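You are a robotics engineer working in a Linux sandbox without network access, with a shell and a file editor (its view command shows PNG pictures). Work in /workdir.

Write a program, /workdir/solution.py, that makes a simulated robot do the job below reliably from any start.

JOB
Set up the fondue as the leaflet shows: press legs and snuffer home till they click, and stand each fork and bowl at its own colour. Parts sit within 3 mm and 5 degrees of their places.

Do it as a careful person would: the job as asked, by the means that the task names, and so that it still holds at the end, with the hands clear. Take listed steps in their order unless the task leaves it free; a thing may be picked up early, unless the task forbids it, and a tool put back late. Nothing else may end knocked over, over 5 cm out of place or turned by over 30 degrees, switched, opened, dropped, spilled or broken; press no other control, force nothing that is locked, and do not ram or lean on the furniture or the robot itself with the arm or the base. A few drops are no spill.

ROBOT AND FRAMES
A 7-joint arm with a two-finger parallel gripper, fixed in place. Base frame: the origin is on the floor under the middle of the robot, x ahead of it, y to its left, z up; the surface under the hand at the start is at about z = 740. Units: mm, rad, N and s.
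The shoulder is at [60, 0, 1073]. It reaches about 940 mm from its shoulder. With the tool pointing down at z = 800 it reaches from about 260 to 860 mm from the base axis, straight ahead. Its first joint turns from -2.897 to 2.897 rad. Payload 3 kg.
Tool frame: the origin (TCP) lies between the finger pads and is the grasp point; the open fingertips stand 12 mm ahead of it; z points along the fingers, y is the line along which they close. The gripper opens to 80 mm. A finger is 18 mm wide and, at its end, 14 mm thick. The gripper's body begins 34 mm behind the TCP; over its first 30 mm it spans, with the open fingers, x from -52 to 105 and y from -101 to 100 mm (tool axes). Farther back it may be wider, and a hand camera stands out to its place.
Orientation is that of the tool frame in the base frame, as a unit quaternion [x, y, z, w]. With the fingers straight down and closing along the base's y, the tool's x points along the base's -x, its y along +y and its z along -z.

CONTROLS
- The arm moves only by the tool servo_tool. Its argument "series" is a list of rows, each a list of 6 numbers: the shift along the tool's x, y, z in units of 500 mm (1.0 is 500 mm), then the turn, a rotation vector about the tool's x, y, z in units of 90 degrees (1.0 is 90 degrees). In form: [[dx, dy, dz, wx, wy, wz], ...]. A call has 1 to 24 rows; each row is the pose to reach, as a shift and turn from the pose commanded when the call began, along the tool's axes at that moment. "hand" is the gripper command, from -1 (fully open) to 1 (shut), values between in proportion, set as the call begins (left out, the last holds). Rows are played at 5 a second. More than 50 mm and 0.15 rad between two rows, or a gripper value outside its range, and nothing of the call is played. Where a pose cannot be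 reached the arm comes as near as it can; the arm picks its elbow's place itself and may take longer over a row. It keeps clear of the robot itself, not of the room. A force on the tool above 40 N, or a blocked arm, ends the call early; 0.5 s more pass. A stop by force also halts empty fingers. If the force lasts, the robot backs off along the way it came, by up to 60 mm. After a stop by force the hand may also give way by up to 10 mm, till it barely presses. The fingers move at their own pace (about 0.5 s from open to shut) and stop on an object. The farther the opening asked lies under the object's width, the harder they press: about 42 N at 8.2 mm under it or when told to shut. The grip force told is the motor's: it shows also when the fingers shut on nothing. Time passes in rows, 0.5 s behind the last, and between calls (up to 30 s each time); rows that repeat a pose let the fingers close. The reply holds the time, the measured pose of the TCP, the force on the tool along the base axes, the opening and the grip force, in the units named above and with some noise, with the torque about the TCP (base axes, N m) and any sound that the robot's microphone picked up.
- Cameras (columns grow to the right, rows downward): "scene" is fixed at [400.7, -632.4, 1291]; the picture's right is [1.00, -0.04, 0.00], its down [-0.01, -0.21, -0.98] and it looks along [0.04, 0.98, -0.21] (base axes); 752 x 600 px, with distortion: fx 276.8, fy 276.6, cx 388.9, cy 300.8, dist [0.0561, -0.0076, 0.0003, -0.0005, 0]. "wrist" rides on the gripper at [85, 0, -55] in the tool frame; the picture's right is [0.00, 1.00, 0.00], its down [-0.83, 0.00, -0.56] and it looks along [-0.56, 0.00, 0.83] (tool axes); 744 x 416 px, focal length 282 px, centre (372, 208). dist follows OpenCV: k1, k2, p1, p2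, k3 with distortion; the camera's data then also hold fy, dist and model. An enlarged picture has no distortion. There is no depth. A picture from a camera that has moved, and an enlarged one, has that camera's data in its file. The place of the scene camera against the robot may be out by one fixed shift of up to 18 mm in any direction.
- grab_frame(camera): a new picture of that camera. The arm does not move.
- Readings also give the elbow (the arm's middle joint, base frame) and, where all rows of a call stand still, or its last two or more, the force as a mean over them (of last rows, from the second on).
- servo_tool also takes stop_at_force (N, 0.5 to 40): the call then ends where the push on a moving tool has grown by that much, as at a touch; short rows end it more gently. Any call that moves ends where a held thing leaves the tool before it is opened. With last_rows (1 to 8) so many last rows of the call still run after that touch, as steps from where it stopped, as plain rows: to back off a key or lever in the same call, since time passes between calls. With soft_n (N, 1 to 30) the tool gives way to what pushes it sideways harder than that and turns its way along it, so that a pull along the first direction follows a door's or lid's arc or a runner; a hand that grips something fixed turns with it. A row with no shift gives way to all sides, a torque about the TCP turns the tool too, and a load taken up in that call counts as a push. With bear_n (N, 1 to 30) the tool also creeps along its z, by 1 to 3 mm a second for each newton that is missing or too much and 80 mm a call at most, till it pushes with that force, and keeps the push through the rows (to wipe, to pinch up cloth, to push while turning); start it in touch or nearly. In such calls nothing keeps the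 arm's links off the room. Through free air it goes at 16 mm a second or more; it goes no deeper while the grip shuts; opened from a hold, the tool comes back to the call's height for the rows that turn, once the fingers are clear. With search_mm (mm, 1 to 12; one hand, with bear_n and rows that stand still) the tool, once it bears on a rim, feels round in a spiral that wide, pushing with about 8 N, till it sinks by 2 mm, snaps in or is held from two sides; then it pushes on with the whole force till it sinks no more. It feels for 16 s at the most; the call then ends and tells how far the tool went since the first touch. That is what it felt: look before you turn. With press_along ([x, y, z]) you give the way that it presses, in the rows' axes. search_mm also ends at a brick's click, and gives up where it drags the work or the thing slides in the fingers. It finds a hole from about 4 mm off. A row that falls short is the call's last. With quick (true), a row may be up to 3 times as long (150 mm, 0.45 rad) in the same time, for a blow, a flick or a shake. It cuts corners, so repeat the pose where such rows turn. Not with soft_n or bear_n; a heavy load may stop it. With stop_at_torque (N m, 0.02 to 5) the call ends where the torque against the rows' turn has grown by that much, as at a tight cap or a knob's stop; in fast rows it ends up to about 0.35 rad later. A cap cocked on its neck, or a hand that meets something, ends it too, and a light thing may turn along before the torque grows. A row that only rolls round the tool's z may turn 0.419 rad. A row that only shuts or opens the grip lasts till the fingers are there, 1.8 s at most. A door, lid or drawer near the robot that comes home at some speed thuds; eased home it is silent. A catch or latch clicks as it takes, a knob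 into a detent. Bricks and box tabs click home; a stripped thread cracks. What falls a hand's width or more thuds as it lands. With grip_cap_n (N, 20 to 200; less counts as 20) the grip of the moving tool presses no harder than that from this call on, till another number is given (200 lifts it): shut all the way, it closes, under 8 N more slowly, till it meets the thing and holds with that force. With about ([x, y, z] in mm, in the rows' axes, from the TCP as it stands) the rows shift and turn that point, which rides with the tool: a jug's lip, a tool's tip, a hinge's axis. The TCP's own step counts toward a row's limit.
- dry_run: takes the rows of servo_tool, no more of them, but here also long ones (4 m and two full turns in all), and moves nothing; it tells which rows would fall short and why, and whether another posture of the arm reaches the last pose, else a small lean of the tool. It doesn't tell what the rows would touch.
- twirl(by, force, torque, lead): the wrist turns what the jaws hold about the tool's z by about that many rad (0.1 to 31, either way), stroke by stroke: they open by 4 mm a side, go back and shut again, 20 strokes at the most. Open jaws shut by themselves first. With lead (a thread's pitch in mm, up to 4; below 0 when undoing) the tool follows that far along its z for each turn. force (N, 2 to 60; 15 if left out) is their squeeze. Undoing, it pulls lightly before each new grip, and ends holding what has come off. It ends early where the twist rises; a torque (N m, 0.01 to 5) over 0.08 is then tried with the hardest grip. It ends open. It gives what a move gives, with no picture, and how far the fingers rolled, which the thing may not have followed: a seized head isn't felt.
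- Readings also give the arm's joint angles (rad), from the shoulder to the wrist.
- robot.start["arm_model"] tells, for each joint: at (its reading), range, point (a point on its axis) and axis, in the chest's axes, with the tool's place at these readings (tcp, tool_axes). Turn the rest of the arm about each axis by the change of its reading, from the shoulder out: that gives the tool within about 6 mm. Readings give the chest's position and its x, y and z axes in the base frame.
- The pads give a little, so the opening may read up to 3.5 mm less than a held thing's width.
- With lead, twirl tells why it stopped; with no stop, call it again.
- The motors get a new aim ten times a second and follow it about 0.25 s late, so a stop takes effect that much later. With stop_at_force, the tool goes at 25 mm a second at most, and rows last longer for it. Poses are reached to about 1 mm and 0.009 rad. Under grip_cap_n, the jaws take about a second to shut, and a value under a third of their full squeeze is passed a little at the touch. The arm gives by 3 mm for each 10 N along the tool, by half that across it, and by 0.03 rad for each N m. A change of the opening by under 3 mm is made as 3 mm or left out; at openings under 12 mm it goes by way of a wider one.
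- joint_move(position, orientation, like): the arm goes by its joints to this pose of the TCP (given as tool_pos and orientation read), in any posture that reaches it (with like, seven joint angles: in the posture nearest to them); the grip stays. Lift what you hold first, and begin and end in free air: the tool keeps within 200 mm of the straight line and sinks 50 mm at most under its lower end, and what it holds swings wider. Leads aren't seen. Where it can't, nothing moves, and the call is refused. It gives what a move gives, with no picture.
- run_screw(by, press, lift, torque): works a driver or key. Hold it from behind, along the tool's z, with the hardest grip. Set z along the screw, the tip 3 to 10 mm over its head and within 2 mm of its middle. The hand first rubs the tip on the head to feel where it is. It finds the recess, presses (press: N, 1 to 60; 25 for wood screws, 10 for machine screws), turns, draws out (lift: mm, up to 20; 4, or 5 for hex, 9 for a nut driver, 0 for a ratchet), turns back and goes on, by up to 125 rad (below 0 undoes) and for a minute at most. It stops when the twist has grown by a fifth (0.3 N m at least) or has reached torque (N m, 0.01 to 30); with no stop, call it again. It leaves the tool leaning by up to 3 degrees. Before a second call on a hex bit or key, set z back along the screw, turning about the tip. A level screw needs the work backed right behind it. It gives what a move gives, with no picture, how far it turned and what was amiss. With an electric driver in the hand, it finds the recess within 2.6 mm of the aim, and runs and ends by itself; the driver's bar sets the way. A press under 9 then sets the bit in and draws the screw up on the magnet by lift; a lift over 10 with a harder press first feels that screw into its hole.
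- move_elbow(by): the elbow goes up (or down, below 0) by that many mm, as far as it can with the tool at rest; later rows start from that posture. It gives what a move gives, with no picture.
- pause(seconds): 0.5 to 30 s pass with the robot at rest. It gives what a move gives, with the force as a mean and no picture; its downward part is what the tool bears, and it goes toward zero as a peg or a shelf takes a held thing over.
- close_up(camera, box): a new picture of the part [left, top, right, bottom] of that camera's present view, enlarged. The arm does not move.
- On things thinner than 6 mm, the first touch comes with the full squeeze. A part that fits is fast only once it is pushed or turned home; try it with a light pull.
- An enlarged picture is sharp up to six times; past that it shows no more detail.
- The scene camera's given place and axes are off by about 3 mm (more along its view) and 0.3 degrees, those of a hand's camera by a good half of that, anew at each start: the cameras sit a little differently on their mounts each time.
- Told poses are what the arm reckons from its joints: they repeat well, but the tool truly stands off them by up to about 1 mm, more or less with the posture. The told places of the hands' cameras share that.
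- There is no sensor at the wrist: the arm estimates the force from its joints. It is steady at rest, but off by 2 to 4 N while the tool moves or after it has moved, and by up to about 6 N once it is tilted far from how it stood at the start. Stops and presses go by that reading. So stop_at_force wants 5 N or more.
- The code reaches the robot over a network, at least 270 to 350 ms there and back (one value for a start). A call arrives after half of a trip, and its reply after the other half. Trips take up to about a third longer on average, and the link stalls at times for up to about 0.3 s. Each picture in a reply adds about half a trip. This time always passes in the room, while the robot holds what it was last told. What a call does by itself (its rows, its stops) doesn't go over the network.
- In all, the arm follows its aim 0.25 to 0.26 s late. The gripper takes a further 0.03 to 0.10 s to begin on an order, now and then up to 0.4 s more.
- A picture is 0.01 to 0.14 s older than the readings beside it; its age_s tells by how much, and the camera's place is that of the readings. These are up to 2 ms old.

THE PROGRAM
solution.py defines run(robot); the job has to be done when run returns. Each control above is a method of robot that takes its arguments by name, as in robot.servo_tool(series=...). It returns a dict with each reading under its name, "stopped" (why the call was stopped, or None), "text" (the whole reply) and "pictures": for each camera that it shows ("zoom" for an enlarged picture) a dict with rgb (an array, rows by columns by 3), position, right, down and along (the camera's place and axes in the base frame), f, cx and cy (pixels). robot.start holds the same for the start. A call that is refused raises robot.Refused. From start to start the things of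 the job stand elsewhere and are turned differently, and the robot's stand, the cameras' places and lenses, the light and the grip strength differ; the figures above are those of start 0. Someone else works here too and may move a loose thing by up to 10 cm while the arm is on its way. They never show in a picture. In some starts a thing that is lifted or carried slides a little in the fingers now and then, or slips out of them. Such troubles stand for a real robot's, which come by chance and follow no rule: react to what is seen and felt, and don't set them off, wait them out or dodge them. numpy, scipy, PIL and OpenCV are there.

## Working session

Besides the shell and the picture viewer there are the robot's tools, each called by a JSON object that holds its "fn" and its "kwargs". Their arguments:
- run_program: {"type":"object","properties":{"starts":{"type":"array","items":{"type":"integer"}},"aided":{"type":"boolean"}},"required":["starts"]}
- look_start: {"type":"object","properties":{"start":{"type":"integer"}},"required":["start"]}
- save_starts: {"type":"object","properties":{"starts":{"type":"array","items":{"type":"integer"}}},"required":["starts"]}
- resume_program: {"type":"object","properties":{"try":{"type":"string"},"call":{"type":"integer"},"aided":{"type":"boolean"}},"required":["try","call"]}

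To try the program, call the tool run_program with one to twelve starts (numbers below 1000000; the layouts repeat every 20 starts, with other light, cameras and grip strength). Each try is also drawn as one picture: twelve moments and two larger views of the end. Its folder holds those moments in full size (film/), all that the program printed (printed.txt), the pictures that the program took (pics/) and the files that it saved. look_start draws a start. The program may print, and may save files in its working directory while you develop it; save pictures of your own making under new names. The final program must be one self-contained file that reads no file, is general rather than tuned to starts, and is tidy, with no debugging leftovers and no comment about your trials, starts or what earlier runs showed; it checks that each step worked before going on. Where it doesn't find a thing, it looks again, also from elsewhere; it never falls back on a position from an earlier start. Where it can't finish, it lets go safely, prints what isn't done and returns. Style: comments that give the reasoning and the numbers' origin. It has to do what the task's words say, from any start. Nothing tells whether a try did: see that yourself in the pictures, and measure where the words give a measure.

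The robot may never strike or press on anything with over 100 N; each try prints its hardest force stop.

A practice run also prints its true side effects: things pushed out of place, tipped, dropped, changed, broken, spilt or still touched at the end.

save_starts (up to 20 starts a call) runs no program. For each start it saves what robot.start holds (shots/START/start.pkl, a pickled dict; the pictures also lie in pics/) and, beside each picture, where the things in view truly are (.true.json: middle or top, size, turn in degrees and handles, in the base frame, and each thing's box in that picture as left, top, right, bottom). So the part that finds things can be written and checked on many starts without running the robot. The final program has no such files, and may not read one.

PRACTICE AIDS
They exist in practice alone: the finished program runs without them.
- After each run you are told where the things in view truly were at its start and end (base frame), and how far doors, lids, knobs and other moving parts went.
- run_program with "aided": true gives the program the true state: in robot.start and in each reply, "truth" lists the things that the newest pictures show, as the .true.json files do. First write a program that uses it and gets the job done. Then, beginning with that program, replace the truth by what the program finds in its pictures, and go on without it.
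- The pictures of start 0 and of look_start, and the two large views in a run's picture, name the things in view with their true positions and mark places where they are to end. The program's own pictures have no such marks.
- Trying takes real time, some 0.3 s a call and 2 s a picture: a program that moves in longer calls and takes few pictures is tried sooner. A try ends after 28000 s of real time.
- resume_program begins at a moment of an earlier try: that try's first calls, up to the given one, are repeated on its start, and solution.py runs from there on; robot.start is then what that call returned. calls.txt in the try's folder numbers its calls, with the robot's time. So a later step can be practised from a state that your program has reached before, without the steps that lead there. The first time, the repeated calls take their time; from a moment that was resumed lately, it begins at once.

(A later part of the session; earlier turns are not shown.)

{"fn": "run_program", "kwargs": {"starts": [30,24,36,41,42,45,47,55,57,58,59,43], "aided": true}}

```text
start 30: the program ran to its end; ended at 2901 s after 1918 calls; force stops 0; side effects: fondue bowl yellow on the floor; picture: runs/030_start30/film.png
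truly, at the start (base frame, mm): fondue board middle [387.0, 532.0, 777.0], turned -45.0 degrees; fondue burner middle [580.0, 163.0, 761.0], turned -45.0 degrees; pot ring middle [504.0, 288.0, 756.0], turned -45.0 degrees; fondue pot middle [628.0, 402.0, 781.0], turned -45.0 degrees; fondue fork middle [63.0, 813.0, 764.0], turned -43.0 degrees; fondue fork middle [86.0, 792.0, 764.0], turned -43.0 degrees; fondue fork middle [109.0, 771.0, 764.0], turned -43.0 degrees; fondue fork middle [131.0, 750.0, 764.0], turned -43.0 degrees; fondue fork middle [154.0, 729.0, 764.0], turned -43.0 degrees; fondue fork middle [177.0, 708.0, 764.0], turned -43.0 degrees; sauce bowl middle [153.0, 593.0, 762.0], turned -43.0 degrees; sauce bowl middle [222.0, 666.0, 762.0], turned -43.0 degrees; sauce bowl middle [290.0, 739.0, 762.0], turned -43.0 degrees; burner snuffer middle [643.0, 226.0, 757.0], turned -45.0 degrees; stove leg middle [688.0, 302.0, 786.0], turned -45.0 degrees; stove leg middle [719.0, 271.0, 786.0], turned -45.0 degrees
truly, at the end (base frame, mm): fondue board middle [387.0, 532.0, 777.0], turned -45.0 degrees; fondue burner middle [387.0, 531.0, 777.0], turned -46.0 degrees; pot ring middle [387.0, 531.0, 842.0], turned -45.0 degrees; fondue pot middle [387.0, 531.0, 878.0], turned -45.0 degrees; fondue fork middle [367.0, 648.0, 865.0], turned 81.0 degrees; fondue fork middle [412.0, 646.0, 865.0], turned 104.0 degrees; fondue fork middle [453.0, 629.0, 865.0], turned 58.0 degrees; fondue fork middle [485.0, 597.0, 865.0], turned 55.0 degrees; fondue fork middle [503.0, 556.0, 865.0], turned 47.0 degrees; fondue fork middle [503.0, 511.0, 865.0], turned -98.0 degrees; sauce bowl middle [153.0, 593.0, 762.0], turned -43.0 degrees; sauce bowl middle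 [284.0, 336.0, 18.0], turned -2.0 degrees; sauce bowl middle [377.0, 426.0, 778.0], turned 45.0 degrees; burner snuffer middle [387.0, 531.0, 800.0], turned -43.0 degrees; stove leg middle [449.0, 531.0, 803.0], turned -42.0 degrees; stove leg middle [325.0, 533.0, 803.0], turned -49.0 degrees

start 24: the program ran to its end; ended at 2041 s after 1356 calls; force stops 0; side effects: none; picture: runs/030_start24/film.png
truly, at the start (base frame, mm): fondue board middle [431.0, 502.0, 777.0], turned -45.0 degrees; fondue burner middle [615.0, 127.0, 761.0], turned -45.0 degrees; pot ring middle [540.0, 252.0, 756.0], turned -45.0 degrees; fondue pot middle [663.0, 366.0, 781.0], turned -45.0 degrees; fondue fork middle [101.0, 782.0, 764.0], turned -44.0 degrees; fondue fork middle [123.0, 761.0, 764.0], turned -44.0 degrees; fondue fork middle [145.0, 739.0, 764.0], turned -44.0 degrees; fondue fork middle [168.0, 718.0, 764.0], turned -44.0 degrees; fondue fork middle [190.0, 696.0, 764.0], turned -44.0 degrees; fondue fork middle [212.0, 674.0, 764.0], turned -44.0 degrees; sauce bowl middle [186.0, 560.0, 762.0], turned -44.0 degrees; sauce bowl middle [256.0, 632.0, 762.0], turned -44.0 degrees; sauce bowl middle [325.0, 704.0, 762.0], turned -44.0 degrees; burner snuffer middle [679.0, 191.0, 757.0], turned -45.0 degrees; stove leg middle [723.0, 266.0, 786.0], turned -45.0 degrees; stove leg middle [755.0, 235.0, 786.0], turned -45.0 degrees
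truly, at the end (base frame, mm): fondue board middle [432.0, 503.0, 777.0], turned -45.0 degrees; fondue burner middle [433.0, 504.0, 777.0], turned -47.0 degrees; pot ring middle [433.0, 503.0, 842.0], turned -45.0 degrees; fondue pot middle [433.0, 504.0, 878.0], turned -45.0 degrees; fondue fork middle [414.0, 619.0, 865.0], turned 103.0 degrees; fondue fork middle [457.0, 618.0, 865.0], turned 53.0 degrees; fondue fork middle [498.0, 600.0, 865.0], turned 62.0 degrees; fondue fork middle [529.0, 568.0, 865.0], turned 57.0 degrees; fondue fork middle [547.0, 528.0, 865.0], turned 42.0 degrees; fondue fork middle [549.0, 483.0, 865.0], turned -114.0 degrees; sauce bowl middle [326.0, 495.0, 778.0], turned -88.0 degrees; sauce bowl middle [358.0, 428.0, 778.0], turned -29.0 degrees; sauce bowl middle [423.0, 398.0, 778.0], turned 44.0 degrees; burner snuffer middle [433.0, 504.0, 800.0], turned -45.0 degrees; stove leg middle [494.0, 503.0, 803.0], turned -46.0 degrees; stove leg middle [370.0, 503.0, 803.0], turned -53.0 degrees

start 36: the program ran to its end; ended at 1611 s after 1018 calls; force stops 0; side effects: none; picture: runs/030_start36/film.png
truly, at the start (base frame, mm): fondue board middle [431.0, 502.0, 777.0], turned -45.0 degrees; fondue burner middle [615.0, 127.0, 761.0], turned -45.0 degrees; pot ring middle [540.0, 252.0, 756.0], turned -45.0 degrees; fondue pot middle [663.0, 366.0, 781.0], turned -45.0 degrees; fondue fork middle [103.0, 792.0, 764.0], turned -43.0 degrees; fondue fork middle [126.0, 771.0, 764.0], turned -43.0 degrees; fondue fork middle [149.0, 750.0, 764.0], turned -43.0 degrees; fondue fork middle [171.0, 729.0, 764.0], turned -43.0 degrees; fondue fork middle [194.0, 708.0, 764.0], turned -43.0 degrees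; fondue fork middle [217.0, 686.0, 764.0], turned -43.0 degrees; sauce bowl middle [193.0, 572.0, 762.0], turned -43.0 degrees; sauce bowl middle [261.0, 645.0, 762.0], turned -43.0 degrees; sauce bowl middle [329.0, 718.0, 762.0], turned -43.0 degrees; burner snuffer middle [679.0, 191.0, 757.0], turned -45.0 degrees; stove leg middle [723.0, 267.0, 786.0], turned -45.0 degrees; stove leg middle [754.0, 235.0, 786.0], turned -45.0 degrees
truly, at the end (base frame, mm): fondue board middle [431.0, 503.0, 777.0], turned -45.0 degrees; fondue burner middle [432.0, 504.0, 777.0], turned -45.0 degrees; pot ring middle [432.0, 503.0, 842.0], turned -45.0 degrees; fondue pot middle [433.0, 503.0, 878.0], turned -46.0 degrees; fondue fork middle [411.0, 619.0, 865.0], turned 86.0 degrees; fondue fork middle [456.0, 619.0, 865.0], turned 99.0 degrees; fondue fork middle [497.0, 600.0, 865.0], turned 51.0 degrees; fondue fork middle [528.0, 568.0, 865.0], turned 58.0 degrees; fondue fork middle [546.0, 526.0, 865.0], turned 40.0 degrees; fondue fork middle [548.0, 482.0, 865.0], turned -115.0 degrees; sauce bowl middle [326.0, 495.0, 778.0], turned -83.0 degrees; sauce bowl middle [355.0, 429.0, 778.0], turned -33.0 degrees; sauce bowl middle [421.0, 397.0, 778.0], turned 49.0 degrees; burner snuffer middle [432.0, 504.0, 800.0], turned -54.0 degrees; stove leg middle [493.0, 503.0, 803.0], turned -46.0 degrees; stove leg middle [369.0, 504.0, 803.0], turned -45.0 degrees

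start 41: the program ran to its end; ended at 1863 s after 1183 calls; force stops 0; side effects: none; picture: runs/030_start41/film.png
truly, at the start (base frame, mm): fondue board middle [361.0, 431.0, 777.0], turned -45.0 degrees; fondue burner middle [544.0, 56.0, 761.0], turned -45.0 degrees; pot ring middle [469.0, 182.0, 756.0], turned -45.0 degrees; fondue pot middle [593.0, 295.0, 781.0], turned -45.0 degrees; fondue fork middle [35.0, 715.0, 764.0], turned -46.0 degrees; fondue fork middle [56.0, 693.0, 764.0], turned -46.0 degrees; fondue fork middle [78.0, 670.0, 764.0], turned -46.0 degrees; fondue fork middle [99.0, 648.0, 764.0], turned -46.0 degrees; fondue fork middle [120.0, 625.0, 764.0], turned -46.0 degrees; fondue fork middle [142.0, 603.0, 764.0], turned -46.0 degrees; sauce bowl middle [111.0, 490.0, 762.0], turned -46.0 degrees; sauce bowl middle [184.0, 559.0, 762.0], turned -46.0 degrees; sauce bowl middle [256.0, 628.0, 762.0], turned -46.0 degrees; burner snuffer middle [608.0, 120.0, 757.0], turned -45.0 degrees; stove leg middle [653.0, 196.0, 786.0], turned -45.0 degrees; stove leg middle [684.0, 165.0, 786.0], turned -45.0 degrees
truly, at the end (base frame, mm): fondue board middle [361.0, 433.0, 777.0], turned -46.0 degrees; fondue burner middle [361.0, 432.0, 777.0], turned 25.0 degrees; pot ring middle [361.0, 432.0, 842.0], turned -45.0 degrees; fondue pot middle [361.0, 432.0, 878.0], turned -45.0 degrees; fondue fork middle [342.0, 549.0, 865.0], turned 41.0 degrees; fondue fork middle [387.0, 548.0, 865.0], turned 57.0 degrees; fondue fork middle [428.0, 530.0, 865.0], turned 43.0 degrees; fondue fork middle [460.0, 498.0, 865.0], turned 29.0 degrees; fondue fork middle [477.0, 455.0, 865.0], turned 102.0 degrees; fondue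 fork middle [476.0, 411.0, 865.0], turned -98.0 degrees; sauce bowl middle [256.0, 424.0, 778.0], turned -41.0 degrees; sauce bowl middle [284.0, 359.0, 778.0], turned 22.0 degrees; sauce bowl middle [351.0, 327.0, 778.0], turned 44.0 degrees; burner snuffer middle [361.0, 432.0, 800.0], turned -52.0 degrees; stove leg middle [423.0, 432.0, 803.0], turned -54.0 degrees; stove leg middle [299.0, 433.0, 803.0], turned -46.0 degrees

start 42: the program ran to its end; ended at 1855 s after 1239 calls; force stops 0; side effects: none; picture: runs/030_start42/film.png
truly, at the start (base frame, mm): fondue board middle [426.0, 429.0, 777.0], turned -45.0 degrees; fondue burner middle [607.0, 53.0, 761.0], turned -45.0 degrees; pot ring middle [533.0, 178.0, 756.0], turned -45.0 degrees; fondue pot middle [657.0, 291.0, 781.0], turned -45.0 degrees; fondue fork middle [111.0, 726.0, 764.0], turned -45.0 degrees; fondue fork middle [133.0, 704.0, 764.0], turned -45.0 degrees; fondue fork middle [155.0, 682.0, 764.0], turned -45.0 degrees; fondue fork middle [178.0, 660.0, 764.0], turned -45.0 degrees; fondue fork middle [200.0, 638.0, 764.0], turned -45.0 degrees; fondue fork middle [222.0, 616.0, 764.0], turned -45.0 degrees; sauce bowl middle [194.0, 502.0, 762.0], turned -45.0 degrees; sauce bowl middle [265.0, 573.0, 762.0], turned -45.0 degrees; sauce bowl middle [335.0, 645.0, 762.0], turned -45.0 degrees; burner snuffer middle [672.0, 116.0, 757.0], turned -45.0 degrees; stove leg middle [717.0, 191.0, 786.0], turned -45.0 degrees; stove leg middle [748.0, 160.0, 786.0], turned -45.0 degrees
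truly, at the end (base frame, mm): fondue board middle [426.0, 430.0, 777.0], turned -45.0 degrees; fondue burner middle [426.0, 431.0, 777.0], turned -41.0 degrees; pot ring middle [426.0, 430.0, 842.0], turned -45.0 degrees; fondue pot middle [426.0, 429.0, 878.0], turned -45.0 degrees; fondue fork middle [407.0, 546.0, 865.0], turned 16.0 degrees; fondue fork middle [451.0, 545.0, 865.0], turned 44.0 degrees; fondue fork middle [493.0, 527.0, 865.0], turned 46.0 degrees; fondue fork middle [524.0, 495.0, 865.0], turned 39.0 degrees; fondue fork middle [541.0, 453.0, 865.0], turned 113.0 degrees; fondue fork middle [542.0, 408.0, 865.0], turned -110.0 degrees; sauce bowl middle [320.0, 421.0, 778.0], turned -101.0 degrees; sauce bowl middle [350.0, 355.0, 778.0], turned -24.0 degrees; sauce bowl middle [417.0, 324.0, 778.0], turned 14.0 degrees; burner snuffer middle [426.0, 431.0, 800.0], turned -47.0 degrees; stove leg middle [488.0, 430.0, 803.0], turned -46.0 degrees; stove leg middle [364.0, 430.0, 803.0], turned -49.0 degrees

start 45: the program ran to its end; ended at 1553 s after 1017 calls; force stops 0; side effects: none; picture: runs/030_start45/film.png
truly, at the start (base frame, mm): fondue board middle [361.0, 502.0, 777.0], turned -45.0 degrees; fondue burner middle [545.0, 127.0, 761.0], turned -45.0 degrees; pot ring middle [469.0, 252.0, 756.0], turned -45.0 degrees; fondue pot middle [593.0, 366.0, 781.0], turned -45.0 degrees; fondue fork middle [36.0, 796.0, 764.0], turned -43.0 degrees; fondue fork middle [58.0, 775.0, 764.0], turned -43.0 degrees; fondue fork middle [81.0, 754.0, 764.0], turned -43.0 degrees; fondue fork middle [104.0, 733.0, 764.0], turned -43.0 degrees; fondue fork middle [127.0, 712.0, 764.0], turned -43.0 degrees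; fondue fork middle [149.0, 691.0, 764.0], turned -43.0 degrees; sauce bowl middle [126.0, 576.0, 762.0], turned -43.0 degrees; sauce bowl middle [194.0, 649.0, 762.0], turned -43.0 degrees; sauce bowl middle [262.0, 722.0, 762.0], turned -43.0 degrees; burner snuffer middle [608.0, 191.0, 757.0], turned -45.0 degrees; stove leg middle [653.0, 266.0, 786.0], turned -45.0 degrees; stove leg middle [684.0, 235.0, 786.0], turned -45.0 degrees
truly, at the end (base frame, mm): fondue board middle [361.0, 503.0, 777.0], turned -45.0 degrees; fondue burner middle [361.0, 503.0, 777.0], turned -43.0 degrees; pot ring middle [362.0, 503.0, 842.0], turned -45.0 degrees; fondue pot middle [361.0, 504.0, 878.0], turned -45.0 degrees; fondue fork middle [342.0, 620.0, 865.0], turned 70.0 degrees; fondue fork middle [386.0, 618.0, 865.0], turned 89.0 degrees; fondue fork middle [427.0, 600.0, 865.0], turned 86.0 degrees; fondue fork middle [459.0, 568.0, 865.0], turned 45.0 degrees; fondue fork middle [476.0, 527.0, 865.0], turned 21.0 degrees; fondue fork middle [478.0, 481.0, 865.0], turned -107.0 degrees; sauce bowl middle [255.0, 494.0, 778.0], turned -69.0 degrees; sauce bowl middle [285.0, 428.0, 778.0], turned -36.0 degrees; sauce bowl middle [351.0, 396.0, 778.0], turned 45.0 degrees; burner snuffer middle [361.0, 503.0, 800.0], turned -46.0 degrees; stove leg middle [423.0, 503.0, 803.0], turned -44.0 degrees; stove leg middle [299.0, 503.0, 803.0], turned -45.0 degrees

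start 47: the program ran to its end; ended at 1499 s after 888 calls; force stops 0; side effects: none; picture: runs/030_start47/film.png
truly, at the start (base frame, mm): fondue board middle [361.0, 502.0, 777.0], turned -45.0 degrees; fondue burner middle [545.0, 127.0, 761.0], turned -45.0 degrees; pot ring middle [469.0, 252.0, 756.0], turned -45.0 degrees; fondue pot middle [593.0, 366.0, 781.0], turned -45.0 degrees; fondue fork middle [29.0, 785.0, 764.0], turned -43.0 degrees; fondue fork middle [51.0, 764.0, 764.0], turned -43.0 degrees; fondue fork middle [74.0, 743.0, 764.0], turned -43.0 degrees; fondue fork middle [97.0, 722.0, 764.0], turned -43.0 degrees; fondue fork middle [119.0, 701.0, 764.0], turned -43.0 degrees; fondue fork middle [142.0, 680.0, 764.0], turned -43.0 degrees; sauce bowl middle [118.0, 565.0, 762.0], turned -43.0 degrees; sauce bowl middle [187.0, 638.0, 762.0], turned -43.0 degrees; sauce bowl middle [255.0, 711.0, 762.0], turned -43.0 degrees; burner snuffer middle [608.0, 191.0, 757.0], turned -45.0 degrees; stove leg middle [653.0, 266.0, 786.0], turned -45.0 degrees; stove leg middle [684.0, 235.0, 786.0], turned -45.0 degrees
truly, at the end (base frame, mm): fondue board middle [360.0, 502.0, 777.0], turned -45.0 degrees; pot ring middle [361.0, 502.0, 842.0], turned -45.0 degrees; fondue pot middle [360.0, 502.0, 878.0], turned -45.0 degrees; fondue fork middle [340.0, 618.0, 865.0], turned 76.0 degrees; fondue fork middle [385.0, 617.0, 865.0], turned 93.0 degrees; fondue fork middle [425.0, 600.0, 865.0], turned 83.0 degrees; fondue fork middle [457.0, 569.0, 865.0], turned 50.0 degrees; fondue fork middle [476.0, 527.0, 865.0], turned 106.0 degrees; fondue fork middle [476.0, 482.0, 865.0], turned -103.0 degrees; sauce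 bowl middle [255.0, 492.0, 778.0], turned -42.0 degrees; sauce bowl middle [285.0, 428.0, 778.0], turned 38.0 degrees; sauce bowl middle [352.0, 397.0, 778.0], turned 48.0 degrees; stove leg middle [360.0, 564.0, 803.0], turned -45.0 degrees; fondue leaflet middle [577.0, 731.0, 873.0], turned -50.0 degrees; fondue stove parts tray middle [562.0, 272.0, 755.0], turned -45.0 degrees

start 55: the program ran to its end; ended at 2266 s after 1406 calls; force stops 0; side effects: none; picture: runs/030_start55/film.png
truly, at the start (base frame, mm): fondue board middle [425.0, 355.0, 777.0], turned -44.0 degrees; fondue burner middle [615.0, -14.0, 761.0], turned -45.0 degrees; pot ring middle [540.0, 111.0, 756.0], turned -45.0 degrees; fondue pot middle [663.0, 225.0, 781.0], turned -45.0 degrees; fondue fork middle [95.0, 641.0, 764.0], turned -40.0 degrees; fondue fork middle [118.0, 621.0, 764.0], turned -40.0 degrees; fondue fork middle [142.0, 601.0, 764.0], turned -40.0 degrees; fondue fork middle [166.0, 581.0, 764.0], turned -40.0 degrees; fondue fork middle [189.0, 561.0, 764.0], turned -40.0 degrees; fondue fork middle [213.0, 541.0, 764.0], turned -40.0 degrees; sauce bowl middle [195.0, 425.0, 762.0], turned -40.0 degrees; sauce bowl middle [260.0, 502.0, 762.0], turned -40.0 degrees; sauce bowl middle [324.0, 578.0, 762.0], turned -40.0 degrees; burner snuffer middle [679.0, 49.0, 757.0], turned -45.0 degrees; stove leg middle [723.0, 125.0, 786.0], turned -45.0 degrees; stove leg middle [755.0, 94.0, 786.0], turned -45.0 degrees
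truly, at the end (base frame, mm): fondue board middle [425.0, 355.0, 777.0], turned -44.0 degrees; fondue burner middle [425.0, 355.0, 777.0], turned -8.0 degrees; pot ring middle [425.0, 354.0, 842.0], turned -44.0 degrees; fondue pot middle [424.0, 354.0, 878.0], turned -44.0 degrees; fondue fork middle [402.0, 469.0, 865.0], turned -1.0 degrees; fondue fork middle [446.0, 470.0, 865.0], turned 30.0 degrees; fondue fork middle [488.0, 453.0, 865.0], turned 31.0 degrees; fondue fork middle [521.0, 422.0, 865.0], turned 35.0 degrees; fondue fork middle [539.0, 380.0, 865.0], turned 25.0 degrees; fondue fork middle [540.0, 337.0, 865.0], turned -96.0 degrees; sauce bowl middle [320.0, 342.0, 778.0], turned -40.0 degrees; sauce bowl middle [351.0, 278.0, 778.0], turned 27.0 degrees; sauce bowl middle [417.0, 249.0, 778.0], turned 52.0 degrees; burner snuffer middle [425.0, 355.0, 800.0], turned -48.0 degrees; stove leg middle [487.0, 356.0, 803.0], turned -56.0 degrees; stove leg middle [363.0, 353.0, 803.0], turned -42.0 degrees

start 57: the program ran to its end; ended at 1745 s after 1110 calls; force stops 0; side effects: none; picture: runs/030_start57/film.png
truly, at the start (base frame, mm): fondue board middle [434.0, 359.0, 777.0], turned -45.0 degrees; fondue burner middle [615.0, -14.0, 761.0], turned -45.0 degrees; pot ring middle [540.0, 111.0, 756.0], turned -45.0 degrees; fondue pot middle [663.0, 225.0, 781.0], turned -45.0 degrees; fondue fork middle [118.0, 646.0, 764.0], turned -45.0 degrees; fondue fork middle [140.0, 624.0, 764.0], turned -45.0 degrees; fondue fork middle [162.0, 602.0, 764.0], turned -45.0 degrees; fondue fork middle [184.0, 580.0, 764.0], turned -45.0 degrees; fondue fork middle [206.0, 558.0, 764.0], turned -45.0 degrees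; fondue fork middle [228.0, 536.0, 764.0], turned -45.0 degrees; sauce bowl middle [200.0, 422.0, 762.0], turned -45.0 degrees; sauce bowl middle [271.0, 493.0, 762.0], turned -45.0 degrees; sauce bowl middle [342.0, 564.0, 762.0], turned -45.0 degrees; burner snuffer middle [679.0, 49.0, 757.0], turned -45.0 degrees; stove leg middle [723.0, 125.0, 786.0], turned -45.0 degrees; stove leg middle [754.0, 94.0, 786.0], turned -45.0 degrees
truly, at the end (base frame, mm): fondue board middle [434.0, 359.0, 777.0], turned -46.0 degrees; fondue burner middle [433.0, 360.0, 777.0], turned -46.0 degrees; pot ring middle [434.0, 360.0, 842.0], turned -46.0 degrees; fondue pot middle [435.0, 360.0, 878.0], turned -46.0 degrees; fondue fork middle [416.0, 476.0, 865.0], turned 13.0 degrees; fondue fork middle [460.0, 475.0, 865.0], turned 20.0 degrees; fondue fork middle [500.0, 456.0, 865.0], turned 41.0 degrees; fondue fork middle [532.0, 424.0, 865.0], turned 38.0 degrees; fondue fork middle [549.0, 382.0, 865.0], turned 104.0 degrees; fondue fork middle [550.0, 337.0, 865.0], turned -101.0 degrees; sauce bowl middle [328.0, 352.0, 778.0], turned -47.0 degrees; sauce bowl middle [358.0, 285.0, 778.0], turned 19.0 degrees; sauce bowl middle [424.0, 254.0, 778.0], turned 50.0 degrees; burner snuffer middle [433.0, 360.0, 800.0], turned -45.0 degrees; stove leg middle [496.0, 359.0, 803.0], turned -48.0 degrees; stove leg middle [372.0, 360.0, 803.0], turned -53.0 degrees

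start 58: the program ran to its end; ended at 1595 s after 1000 calls; force stops 0; side effects: none; picture: runs/030_start58/film.png
truly, at the start (base frame, mm): fondue board middle [396.0, 396.0, 777.0], turned -45.0 degrees; fondue burner middle [580.0, 21.0, 761.0], turned -45.0 degrees; pot ring middle [504.0, 146.0, 756.0], turned -45.0 degrees; fondue pot middle [628.0, 260.0, 781.0], turned -45.0 degrees; fondue fork middle [82.0, 693.0, 764.0], turned -45.0 degrees; fondue fork middle [103.0, 671.0, 764.0], turned -45.0 degrees; fondue fork middle [125.0, 649.0, 764.0], turned -45.0 degrees; fondue fork middle [147.0, 627.0, 764.0], turned -45.0 degrees; fondue fork middle [169.0, 605.0, 764.0], turned -45.0 degrees; fondue fork middle [190.0, 582.0, 764.0], turned -45.0 degrees; sauce bowl middle [162.0, 469.0, 762.0], turned -45.0 degrees; sauce bowl middle [233.0, 539.0, 762.0], turned -45.0 degrees; sauce bowl middle [304.0, 609.0, 762.0], turned -45.0 degrees; burner snuffer middle [643.0, 85.0, 757.0], turned -45.0 degrees; stove leg middle [688.0, 161.0, 786.0], turned -45.0 degrees; stove leg middle [719.0, 129.0, 786.0], turned -45.0 degrees
truly, at the end (base frame, mm): fondue board middle [395.0, 396.0, 777.0], turned -45.0 degrees; fondue burner middle [394.0, 396.0, 777.0], turned -47.0 degrees; pot ring middle [395.0, 395.0, 842.0], turned -45.0 degrees; fondue pot middle [395.0, 394.0, 878.0], turned -45.0 degrees; fondue fork middle [375.0, 513.0, 865.0], turned 5.0 degrees; fondue fork middle [419.0, 512.0, 865.0], turned 21.0 degrees; fondue fork middle [460.0, 494.0, 865.0], turned 46.0 degrees; fondue fork middle [492.0, 461.0, 865.0], turned 40.0 degrees; fondue fork middle [509.0, 420.0, 865.0], turned 110.0 degrees;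 fondue fork middle [512.0, 375.0, 865.0], turned -89.0 degrees; sauce bowl middle [289.0, 387.0, 778.0], turned -45.0 degrees; sauce bowl middle [320.0, 321.0, 778.0], turned 21.0 degrees; sauce bowl middle [385.0, 291.0, 778.0], turned 43.0 degrees; burner snuffer middle [394.0, 396.0, 800.0], turned -43.0 degrees; stove leg middle [457.0, 396.0, 803.0], turned -42.0 degrees; stove leg middle [333.0, 396.0, 803.0], turned -54.0 degrees

start 59: the program ran to its end; ended at 1438 s after 916 calls; force stops 0; side effects: none; picture: runs/030_start59/film.png
truly, at the start (base frame, mm): fondue board middle [566.0, 99.0, 777.0], turned -89.0 degrees; fondue burner middle [425.0, -295.0, 761.0], turned -90.0 degrees; pot ring middle [460.0, -153.0, 756.0], turned -90.0 degrees; fondue pot middle [628.0, -160.0, 781.0], turned -90.0 degrees; fondue fork middle [540.0, 523.0, 764.0], turned -90.0 degrees; fondue fork middle [540.0, 492.0, 764.0], turned -90.0 degrees; fondue fork middle [540.0, 461.0, 764.0], turned -90.0 degrees; fondue fork middle [540.0, 430.0, 764.0], turned -90.0 degrees; fondue fork middle [540.0, 399.0, 764.0], turned -90.0 degrees; fondue fork middle [540.0, 368.0, 764.0], turned -90.0 degrees; sauce bowl middle [440.0, 307.0, 762.0], turned -90.0 degrees; sauce bowl middle [540.0, 307.0, 762.0], turned -90.0 degrees; sauce bowl middle [640.0, 307.0, 762.0], turned -90.0 degrees; burner snuffer middle [515.0, -295.0, 757.0], turned -90.0 degrees; stove leg middle [600.0, -273.0, 786.0], turned -90.0 degrees; stove leg middle [600.0, -317.0, 786.0], turned -90.0 degrees
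truly, at the end (base frame, mm): fondue board middle [566.0, 99.0, 777.0], turned -89.0 degrees; fondue burner middle [566.0, 100.0, 777.0], turned -92.0 degrees; pot ring middle [566.0, 99.0, 842.0], turned -89.0 degrees; fondue pot middle [565.0, 99.0, 878.0], turned -89.0 degrees; fondue fork middle [633.0, 196.0, 865.0], turned -15.0 degrees; fondue fork middle [663.0, 165.0, 865.0], turned -7.0 degrees; fondue fork middle [681.0, 123.0, 865.0], turned -7.0 degrees; fondue fork middle [683.0, 78.0, 865.0], turned -2.0 degrees; fondue fork middle [665.0, 36.0, 865.0], turned 62.0 degrees; fondue fork middle [634.0, 4.0, 865.0], turned -137.0 degrees; sauce bowl middle [484.0, 167.0, 778.0], turned -86.0 degrees; sauce bowl middle [459.0, 98.0, 778.0], turned -37.0 degrees; sauce bowl middle [486.0, 30.0, 778.0], turned 7.0 degrees; burner snuffer middle [566.0, 100.0, 800.0], turned -88.0 degrees; stove leg middle [611.0, 56.0, 803.0], turned -91.0 degrees; stove leg middle [522.0, 142.0, 803.0], turned -89.0 degrees

start 43: the program ran to its end; ended at 1265 s after 675 calls; force stops 1, the hardest at 40 N; side effects: none; picture: runs/030_start43/film.png
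truly, at the start (base frame, mm): fondue board middle [467.0, 325.0, 777.0], turned -45.0 degrees; fondue burner middle [651.0, -49.0, 761.0], turned -45.0 degrees; pot ring middle [575.0, 76.0, 756.0], turned -45.0 degrees; fondue pot middle [699.0, 190.0, 781.0], turned -45.0 degrees; fondue fork middle [144.0, 606.0, 764.0], turned -43.0 degrees; fondue fork middle [166.0, 585.0, 764.0], turned -43.0 degrees; fondue fork middle [189.0, 563.0, 764.0], turned -43.0 degrees; fondue fork middle [211.0, 542.0, 764.0], turned -43.0 degrees; fondue fork middle [234.0, 521.0, 764.0], turned -43.0 degrees; fondue fork middle [256.0, 499.0, 764.0], turned -43.0 degrees; sauce bowl middle [232.0, 385.0, 762.0], turned -43.0 degrees; sauce bowl middle [301.0, 458.0, 762.0], turned -43.0 degrees; sauce bowl middle [370.0, 530.0, 762.0], turned -43.0 degrees; burner snuffer middle [714.0, 14.0, 757.0], turned -45.0 degrees; stove leg middle [759.0, 90.0, 786.0], turned -45.0 degrees; stove leg middle [790.0, 59.0, 786.0], turned -45.0 degrees
truly, at the end (base frame, mm): fondue board middle [466.0, 326.0, 777.0], turned -45.0 degrees; fondue burner middle [466.0, 327.0, 777.0], turned -45.0 degrees; pot ring middle [466.0, 326.0, 842.0], turned -45.0 degrees; fondue pot middle [466.0, 325.0, 878.0], turned -44.0 degrees; fondue fork middle [446.0, 442.0, 865.0], turned 30.0 degrees; fondue fork middle [491.0, 440.0, 865.0], turned 31.0 degrees; fondue fork middle [532.0, 423.0, 865.0], turned 43.0 degrees; fondue fork middle [564.0, 391.0, 865.0], turned 43.0 degrees; fondue fork middle [581.0, 350.0, 865.0], turned 26.0 degrees; fondue fork middle [582.0, 305.0, 865.0], turned 9.0 degrees; sauce bowl middle [361.0, 315.0, 778.0], turned -43.0 degrees; sauce bowl middle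 [391.0, 251.0, 778.0], turned 24.0 degrees; sauce bowl middle [457.0, 221.0, 778.0], turned 47.0 degrees; burner snuffer middle [466.0, 327.0, 800.0], turned -46.0 degrees; stove leg middle [528.0, 326.0, 803.0], turned -54.0 degrees; stove leg middle [404.0, 326.0, 803.0], turned -57.0 degrees
```

```bash
cd /workdir; ls runs | tail -20; tail -5 /tmp/mon.txt; wc -l src/*.py; cat dev/sum.py
```

```text
028_start24
028_start26
028_start29
028_start30
028_start31
028_start34
028_start36
029_start12
030_start24
030_start30
030_start36
030_start41
030_start42
030_start43
030_start45
030_start47
030_start55
030_start57
030_start58
030_start59
06:23:02 628 3355 0.13 3
06:24:02 600 3383 0.13 3
06:25:02 598 3386 0.29 3
06:26:02 518 3465 0.39 2
06:27:02 394 3590 0.36 1
   335 src/a_shapes.py
   268 src/b_vision.py
   214 src/c_planning.py
   150 src/d_arm.py
   233 src/e_scene.py
   774 src/f_job.py
  1974 total
"""sum.py DIR...: short account of a dev run"""
import sys,re,glob
for d in sys.argv[1:]:
  for f in sorted(glob.glob('/workdir/runs/%s*/trace.txt'%d)):
    L=open(f).read().split('\n'); print('==',f.split('/')[-2],[l for l in L if ' END ' in l])
    out=[]
    for l in L:
        if 'SITS' in l:
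            m=re.search(r'\[(\d+) (\d+)s\]\s+SITS (.*) (True|False) off (.*)',l); out.append('%s@%s%s'%(m[3].replace(' fork','F').replace(' bowl','B').replace(' ',''),m[1],'' if m[4]=='True' else '!'))
        elif re.search(r'MISHAP|^[a-zA-Z]|thud|passed its|REFUSED|left the tool|SURVEY missing \[.+\]|NONE',l): out.append('\n  '+l[:170]+'\n  ')
    print(' '.join(out))
```

```bash
cd /workdir; for s in 24 30 36 41 42 43 45 47 55 57 58 59; do echo "== $s"; cat runs/030_start$s/printed.txt | tail -8; done; awk '{print}' /tmp/mon.txt | tail -100 | awk 'NR%10==0'
```

```text
== 24
== 30
== 36
== 41
== 42
== 43
== 45
== 47
== 55
== 57
== 58
== 59
05:36:59 2280 1704 3.16 25
05:47:00 2726 1258 1.80 25
05:57:00 2794 1190 3.73 25
06:07:01 1794 2189 2.33 13
06:17:02 833 3151 0.52 5
06:27:02 394 3590 0.36 1
```

```bash
cd /workdir; python3 dev/sum.py 030 | cut -c1-600 | head -120
```

```text
== 030_start24 ['[1356 2711s] END cpu 304 mem 403']
burner@41 snuffer@62 
  [73 363s]     servo_tool STOP stopped in row 4: the held thing left the tool; the commanded pose is now t [] z 864.4 gap 0.0
   
  [73 363s] MISHAP in lift stopped in row 4: the held thing left the tool
   
  leg 1: stopped in row 4: the held thing left the tool
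   leg1@105 leg2@126 leg3@150 
  [175 605s] MISHAP in put it does not go into its seat
   
  leg 4: it does not go into its seat
   leg4@206 ring@228 pot@250 whiteF@274 purpleF@297 yellowF@323 greenF@347 blueF@372 redF@395 redF@415 blueF@441! blueF@461! blueF@483! blueF@506 greenF@537! greenF@566! greenF@586! greenF@606 yellowF@628 purpleF@651! purpleF@671 whiteF@701! whiteF@726! whiteF@750! whiteF@770! whiteF@794! whiteF@816! whiteF@853! whiteF@873! whiteF@919! whiteF@948! purpleF@952 yellowF@955 greenF@958 blueF@961 redF@964 whiteF@985! whiteF@1015! whiteF@1049! whiteF@1089! whiteF@1115! whiteF@1138! whiteF@1159! whiteF@1185! whiteF@1204! whiteF@1235 whiteF@1239 purpleF@1242 yellowF@1245 greenF@1248 blueF@1251 redF@12
  The fondue is set up.
  
== 030_start30 ['[1918 3440s] END cpu 466 mem 415']
burner@39 snuffer@62 leg1@87 leg2@110 leg3@137 leg4@164 ring@188 
  [198 608s]     servo_tool STOP stopped in row 5: the held thing left the tool; the commanded pose is now t [] z 873.5 gap 0.0
   
  [198 608s] MISHAP in lift stopped in row 5: the held thing left the tool
   
  pot: stopped in row 5: the held thing left the tool
   pot@229 whiteF@259 purpleF@287 yellowF@308 greenF@331 blueF@354 redF@375 redF@412! redF@437! redF@459! redF@503 blueF@537 greenF@566! greenF@592 yellowF@627! yellowF@648 purpleF@684! purpleF@720! purpleF@754 whiteF@776! whiteF@809! whiteF@829! whiteF@875! whiteF@894! whiteF@916 whiteF@920 purpleF@923 yellowF@926 greenF@929 blueF@932 redF@934! redF@957! redF@977! redF@1014! redF@1039! redF@1060! redF@1101 whiteF@1105 purpleF@1108 yellowF@1111 greenF@1114 blueF@1116 redF@1119 greenB@1142 
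  [1158 2391s]     servo_tool STOP stopped in row 8: the held thing left the tool; the commanded pose is now t [] z 821.7 gap 0.0
   
  [1158 2391s] MISHAP in bring stopped in row 8: the held thing left the tool
   
  yellow bowl: stopped in row 8: the held thing left the tool
   
  [1159 2392s]     servo_tool STOP  ['heard: thud'] z 821.7 gap 67.8
   
  yellow bowl: it is nowhere to be seen
   
  [1267 2552s] PLAN red bowl (-207.6 -124.5 3.9 lean 0.0 yaw 2) NONE 0.6s
   
  [1267 2553s] PLAN red bowl (398.3 -120.7 3.7 lean 0.4 yaw 1) NONE 0.5s
   
  [1267 2553s] PLAN red bowl (397.4 -30.8 3.7 lean 0.0 yaw -2) NONE 0.5s
   
  [1267 2554s] PLAN red bowl (261.6 80.4 4.0 lean 0.2 yaw 0) NONE 0.4s
   
  red bowl: no grip takes it to its seat
   
  [1293 2595s]    REFUSED joint_move it found no way there; nothing moved {'position': [159.46, 552.58, 1120.0], 'like': [0.24, 0.02, 1.05, 1.95, 0.35, 1.21, 1.42]} from [ 
   
  yellow bowl: it is nowhere to be seen
   
  [1378 2697s] PLAN red bowl (-207.2 -124.6 3.6 lean 0.0 yaw -0) NONE 0.4s
   
  [1378 2697s] PLAN red bowl (398.3 -120.7 3.7 lean 0.4 yaw 1) NONE 0.5s
   
  [1378 2698s] PLAN red bowl (397.4 -30.8 3.7 lean 0.0 yaw -2) NONE 0.5s
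   
  [1378 2698s] PLAN red bowl (261.6 80.4 4.0 lean 0.2 yaw 0) NONE 0.4s
   
  red bowl: no grip takes it to its seat
   greenB@1384 whiteF@1387 purpleF@1390 yellowF@1393 greenF@1396 blueF@1399 redF@1402 pot@1405 
  yellow bowl: it is nowhere to be seen
   
  [1524 2883s] PLAN red bowl (-206.7 -124.1 4.0 lean 0.1 yaw 0) NONE 0.4s
   
  [1524 2883s] PLAN red bowl (398.8 -120.2 4.2 lean 0.4 yaw 1) NONE 0.5s
   
  [1524 2884s] PLAN red bowl (397.8 -30.3 4.2 lean 0.0 yaw -2) NONE 0.5s
   
  [1524 2884s] PLAN red bowl (262.0 80.9 4.5 lean 0.2 yaw 0) NONE 0.4s
   
  red bowl: no grip takes it to its seat
   
  yellow bowl: it is nowhere to be seen
   
  [1634 3039s] PLAN red bowl (-206.8 -124.1 4.3 lean 0.1 yaw 1) NONE 0.4s
   
  [1634 3039s] PLAN red bowl (398.8 -120.2 4.2 lean 0.4 yaw 1) NONE 0.5s
   
  [1634 3040s] PLAN red bowl (397.8 -30.3 4.2 lean 0.0 yaw -2) NONE 0.5s
   
  [1634 3040s] PLAN red bowl (262.0 80.9 4.5 lean 0.2 yaw 0) NONE 0.4s
   
  red bowl: no grip takes it to its seat
   
  [1637 3046s]    REFUSED joint_move it found no way there; nothing moved {'position': [317.75, 417.75, 1120.0], 'like': [0.01, 0.03, 0.99, 1.88, 0.05, 1.59, 0.21]} from [-
   greenB@1642 whiteF@1645 purpleF@1648 yellowF@1651 greenF@1654 blueF@1657 redF@1659 pot@1662 
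  yellow bowl: it is nowhere to be seen
   
  [1781 3243s] PLAN red bowl (-207.1 -124.2 3.8 lean 0.1 yaw -2) NONE 0.4s
   
  [1781 3244s] PLAN red bowl (398.5 -120.5 4.1 lean 0.4 yaw 1) NONE 0.5s
   
  [1781 3244s] PLAN red bowl (397.6 -30.6 4.1 lean 0.0 yaw -2) NONE 0.5s
   
  [1781 3245s] PLAN red bowl (261.9 80.7 4.3 lean 0.2 yaw 0) NONE 0.4s
   
  red bowl: no grip takes it to its seat
   
  yellow bowl: it is nowhere to be seen
   
  [1891 3404s] PLAN red bowl (-207.0 -124.3 3.9 lean 0.0 yaw -0) NONE 0.4s
   
  [1891 3405s] PLAN red bowl (398.5 -120.5 4.1 lean 0.4 yaw 1) NONE 0.5s
   
  [1891 3405s] PLAN red bowl (397.6 -30.6 4.1 lean 0.0 yaw -2) NONE 0.5s
   
  [1891 3406s] PLAN red bowl (261.9 80.7 4.3 lean 0.2 yaw 0) NONE 0.4s
   
  red bowl: no grip takes it to its seat
   greenB@1897 whiteF@1900 purpleF@1903 yellowF@1906 greenF@1909 blueF@1912 redF@1915 pot@1918 
  Not set up: yellow bowl, red bowl
  
== 030_start36 ['[1018 2220s] END cpu 238 mem 314']
burner@40 snuffer@61 leg1@86 leg2@111 leg3@135 leg4@159 ring@183 pot@203 whiteF@228 purpleF@253 yellowF@281 greenF@303 blueF@327 redF@357 redF@381! redF@404! redF@424 blueF@464 greenF@495! greenF@523! greenF@550! greenF@586! greenF@615! greenF@660! greenF@680 yellowF@703 purpleF@723! purpleF@743 whiteF@766! whiteF@788! whiteF@809! whiteF@851! whiteF@876! whiteF@900 whiteF@904 purpleF@907 yellowF@910 greenF@913 blueF@915 redF@918 greenB@941 yellowB@964 redB@987 greenB@991 yellowB@994 redB@997 whiteF@1000 purpleF@1003 yellowF@1006 greenF@1009 blueF@1012 redF@1015 pot@1018 
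  The fondue is set up.
  
== 030_start41 ['[1183 2653s] END cpu 289 mem 348']

  [27 280s] MISHAP in take the fingers met something
   
  burner: the fingers met something
   burner@56 snuffer@77 leg1@100 leg2@124 leg3@147 leg4@171 ring@190 pot@210 whiteF@241 purpleF@263 yellowF@284 greenF@306 
  [345 1079s] MISHAP in put it does not go into its seat
   
```

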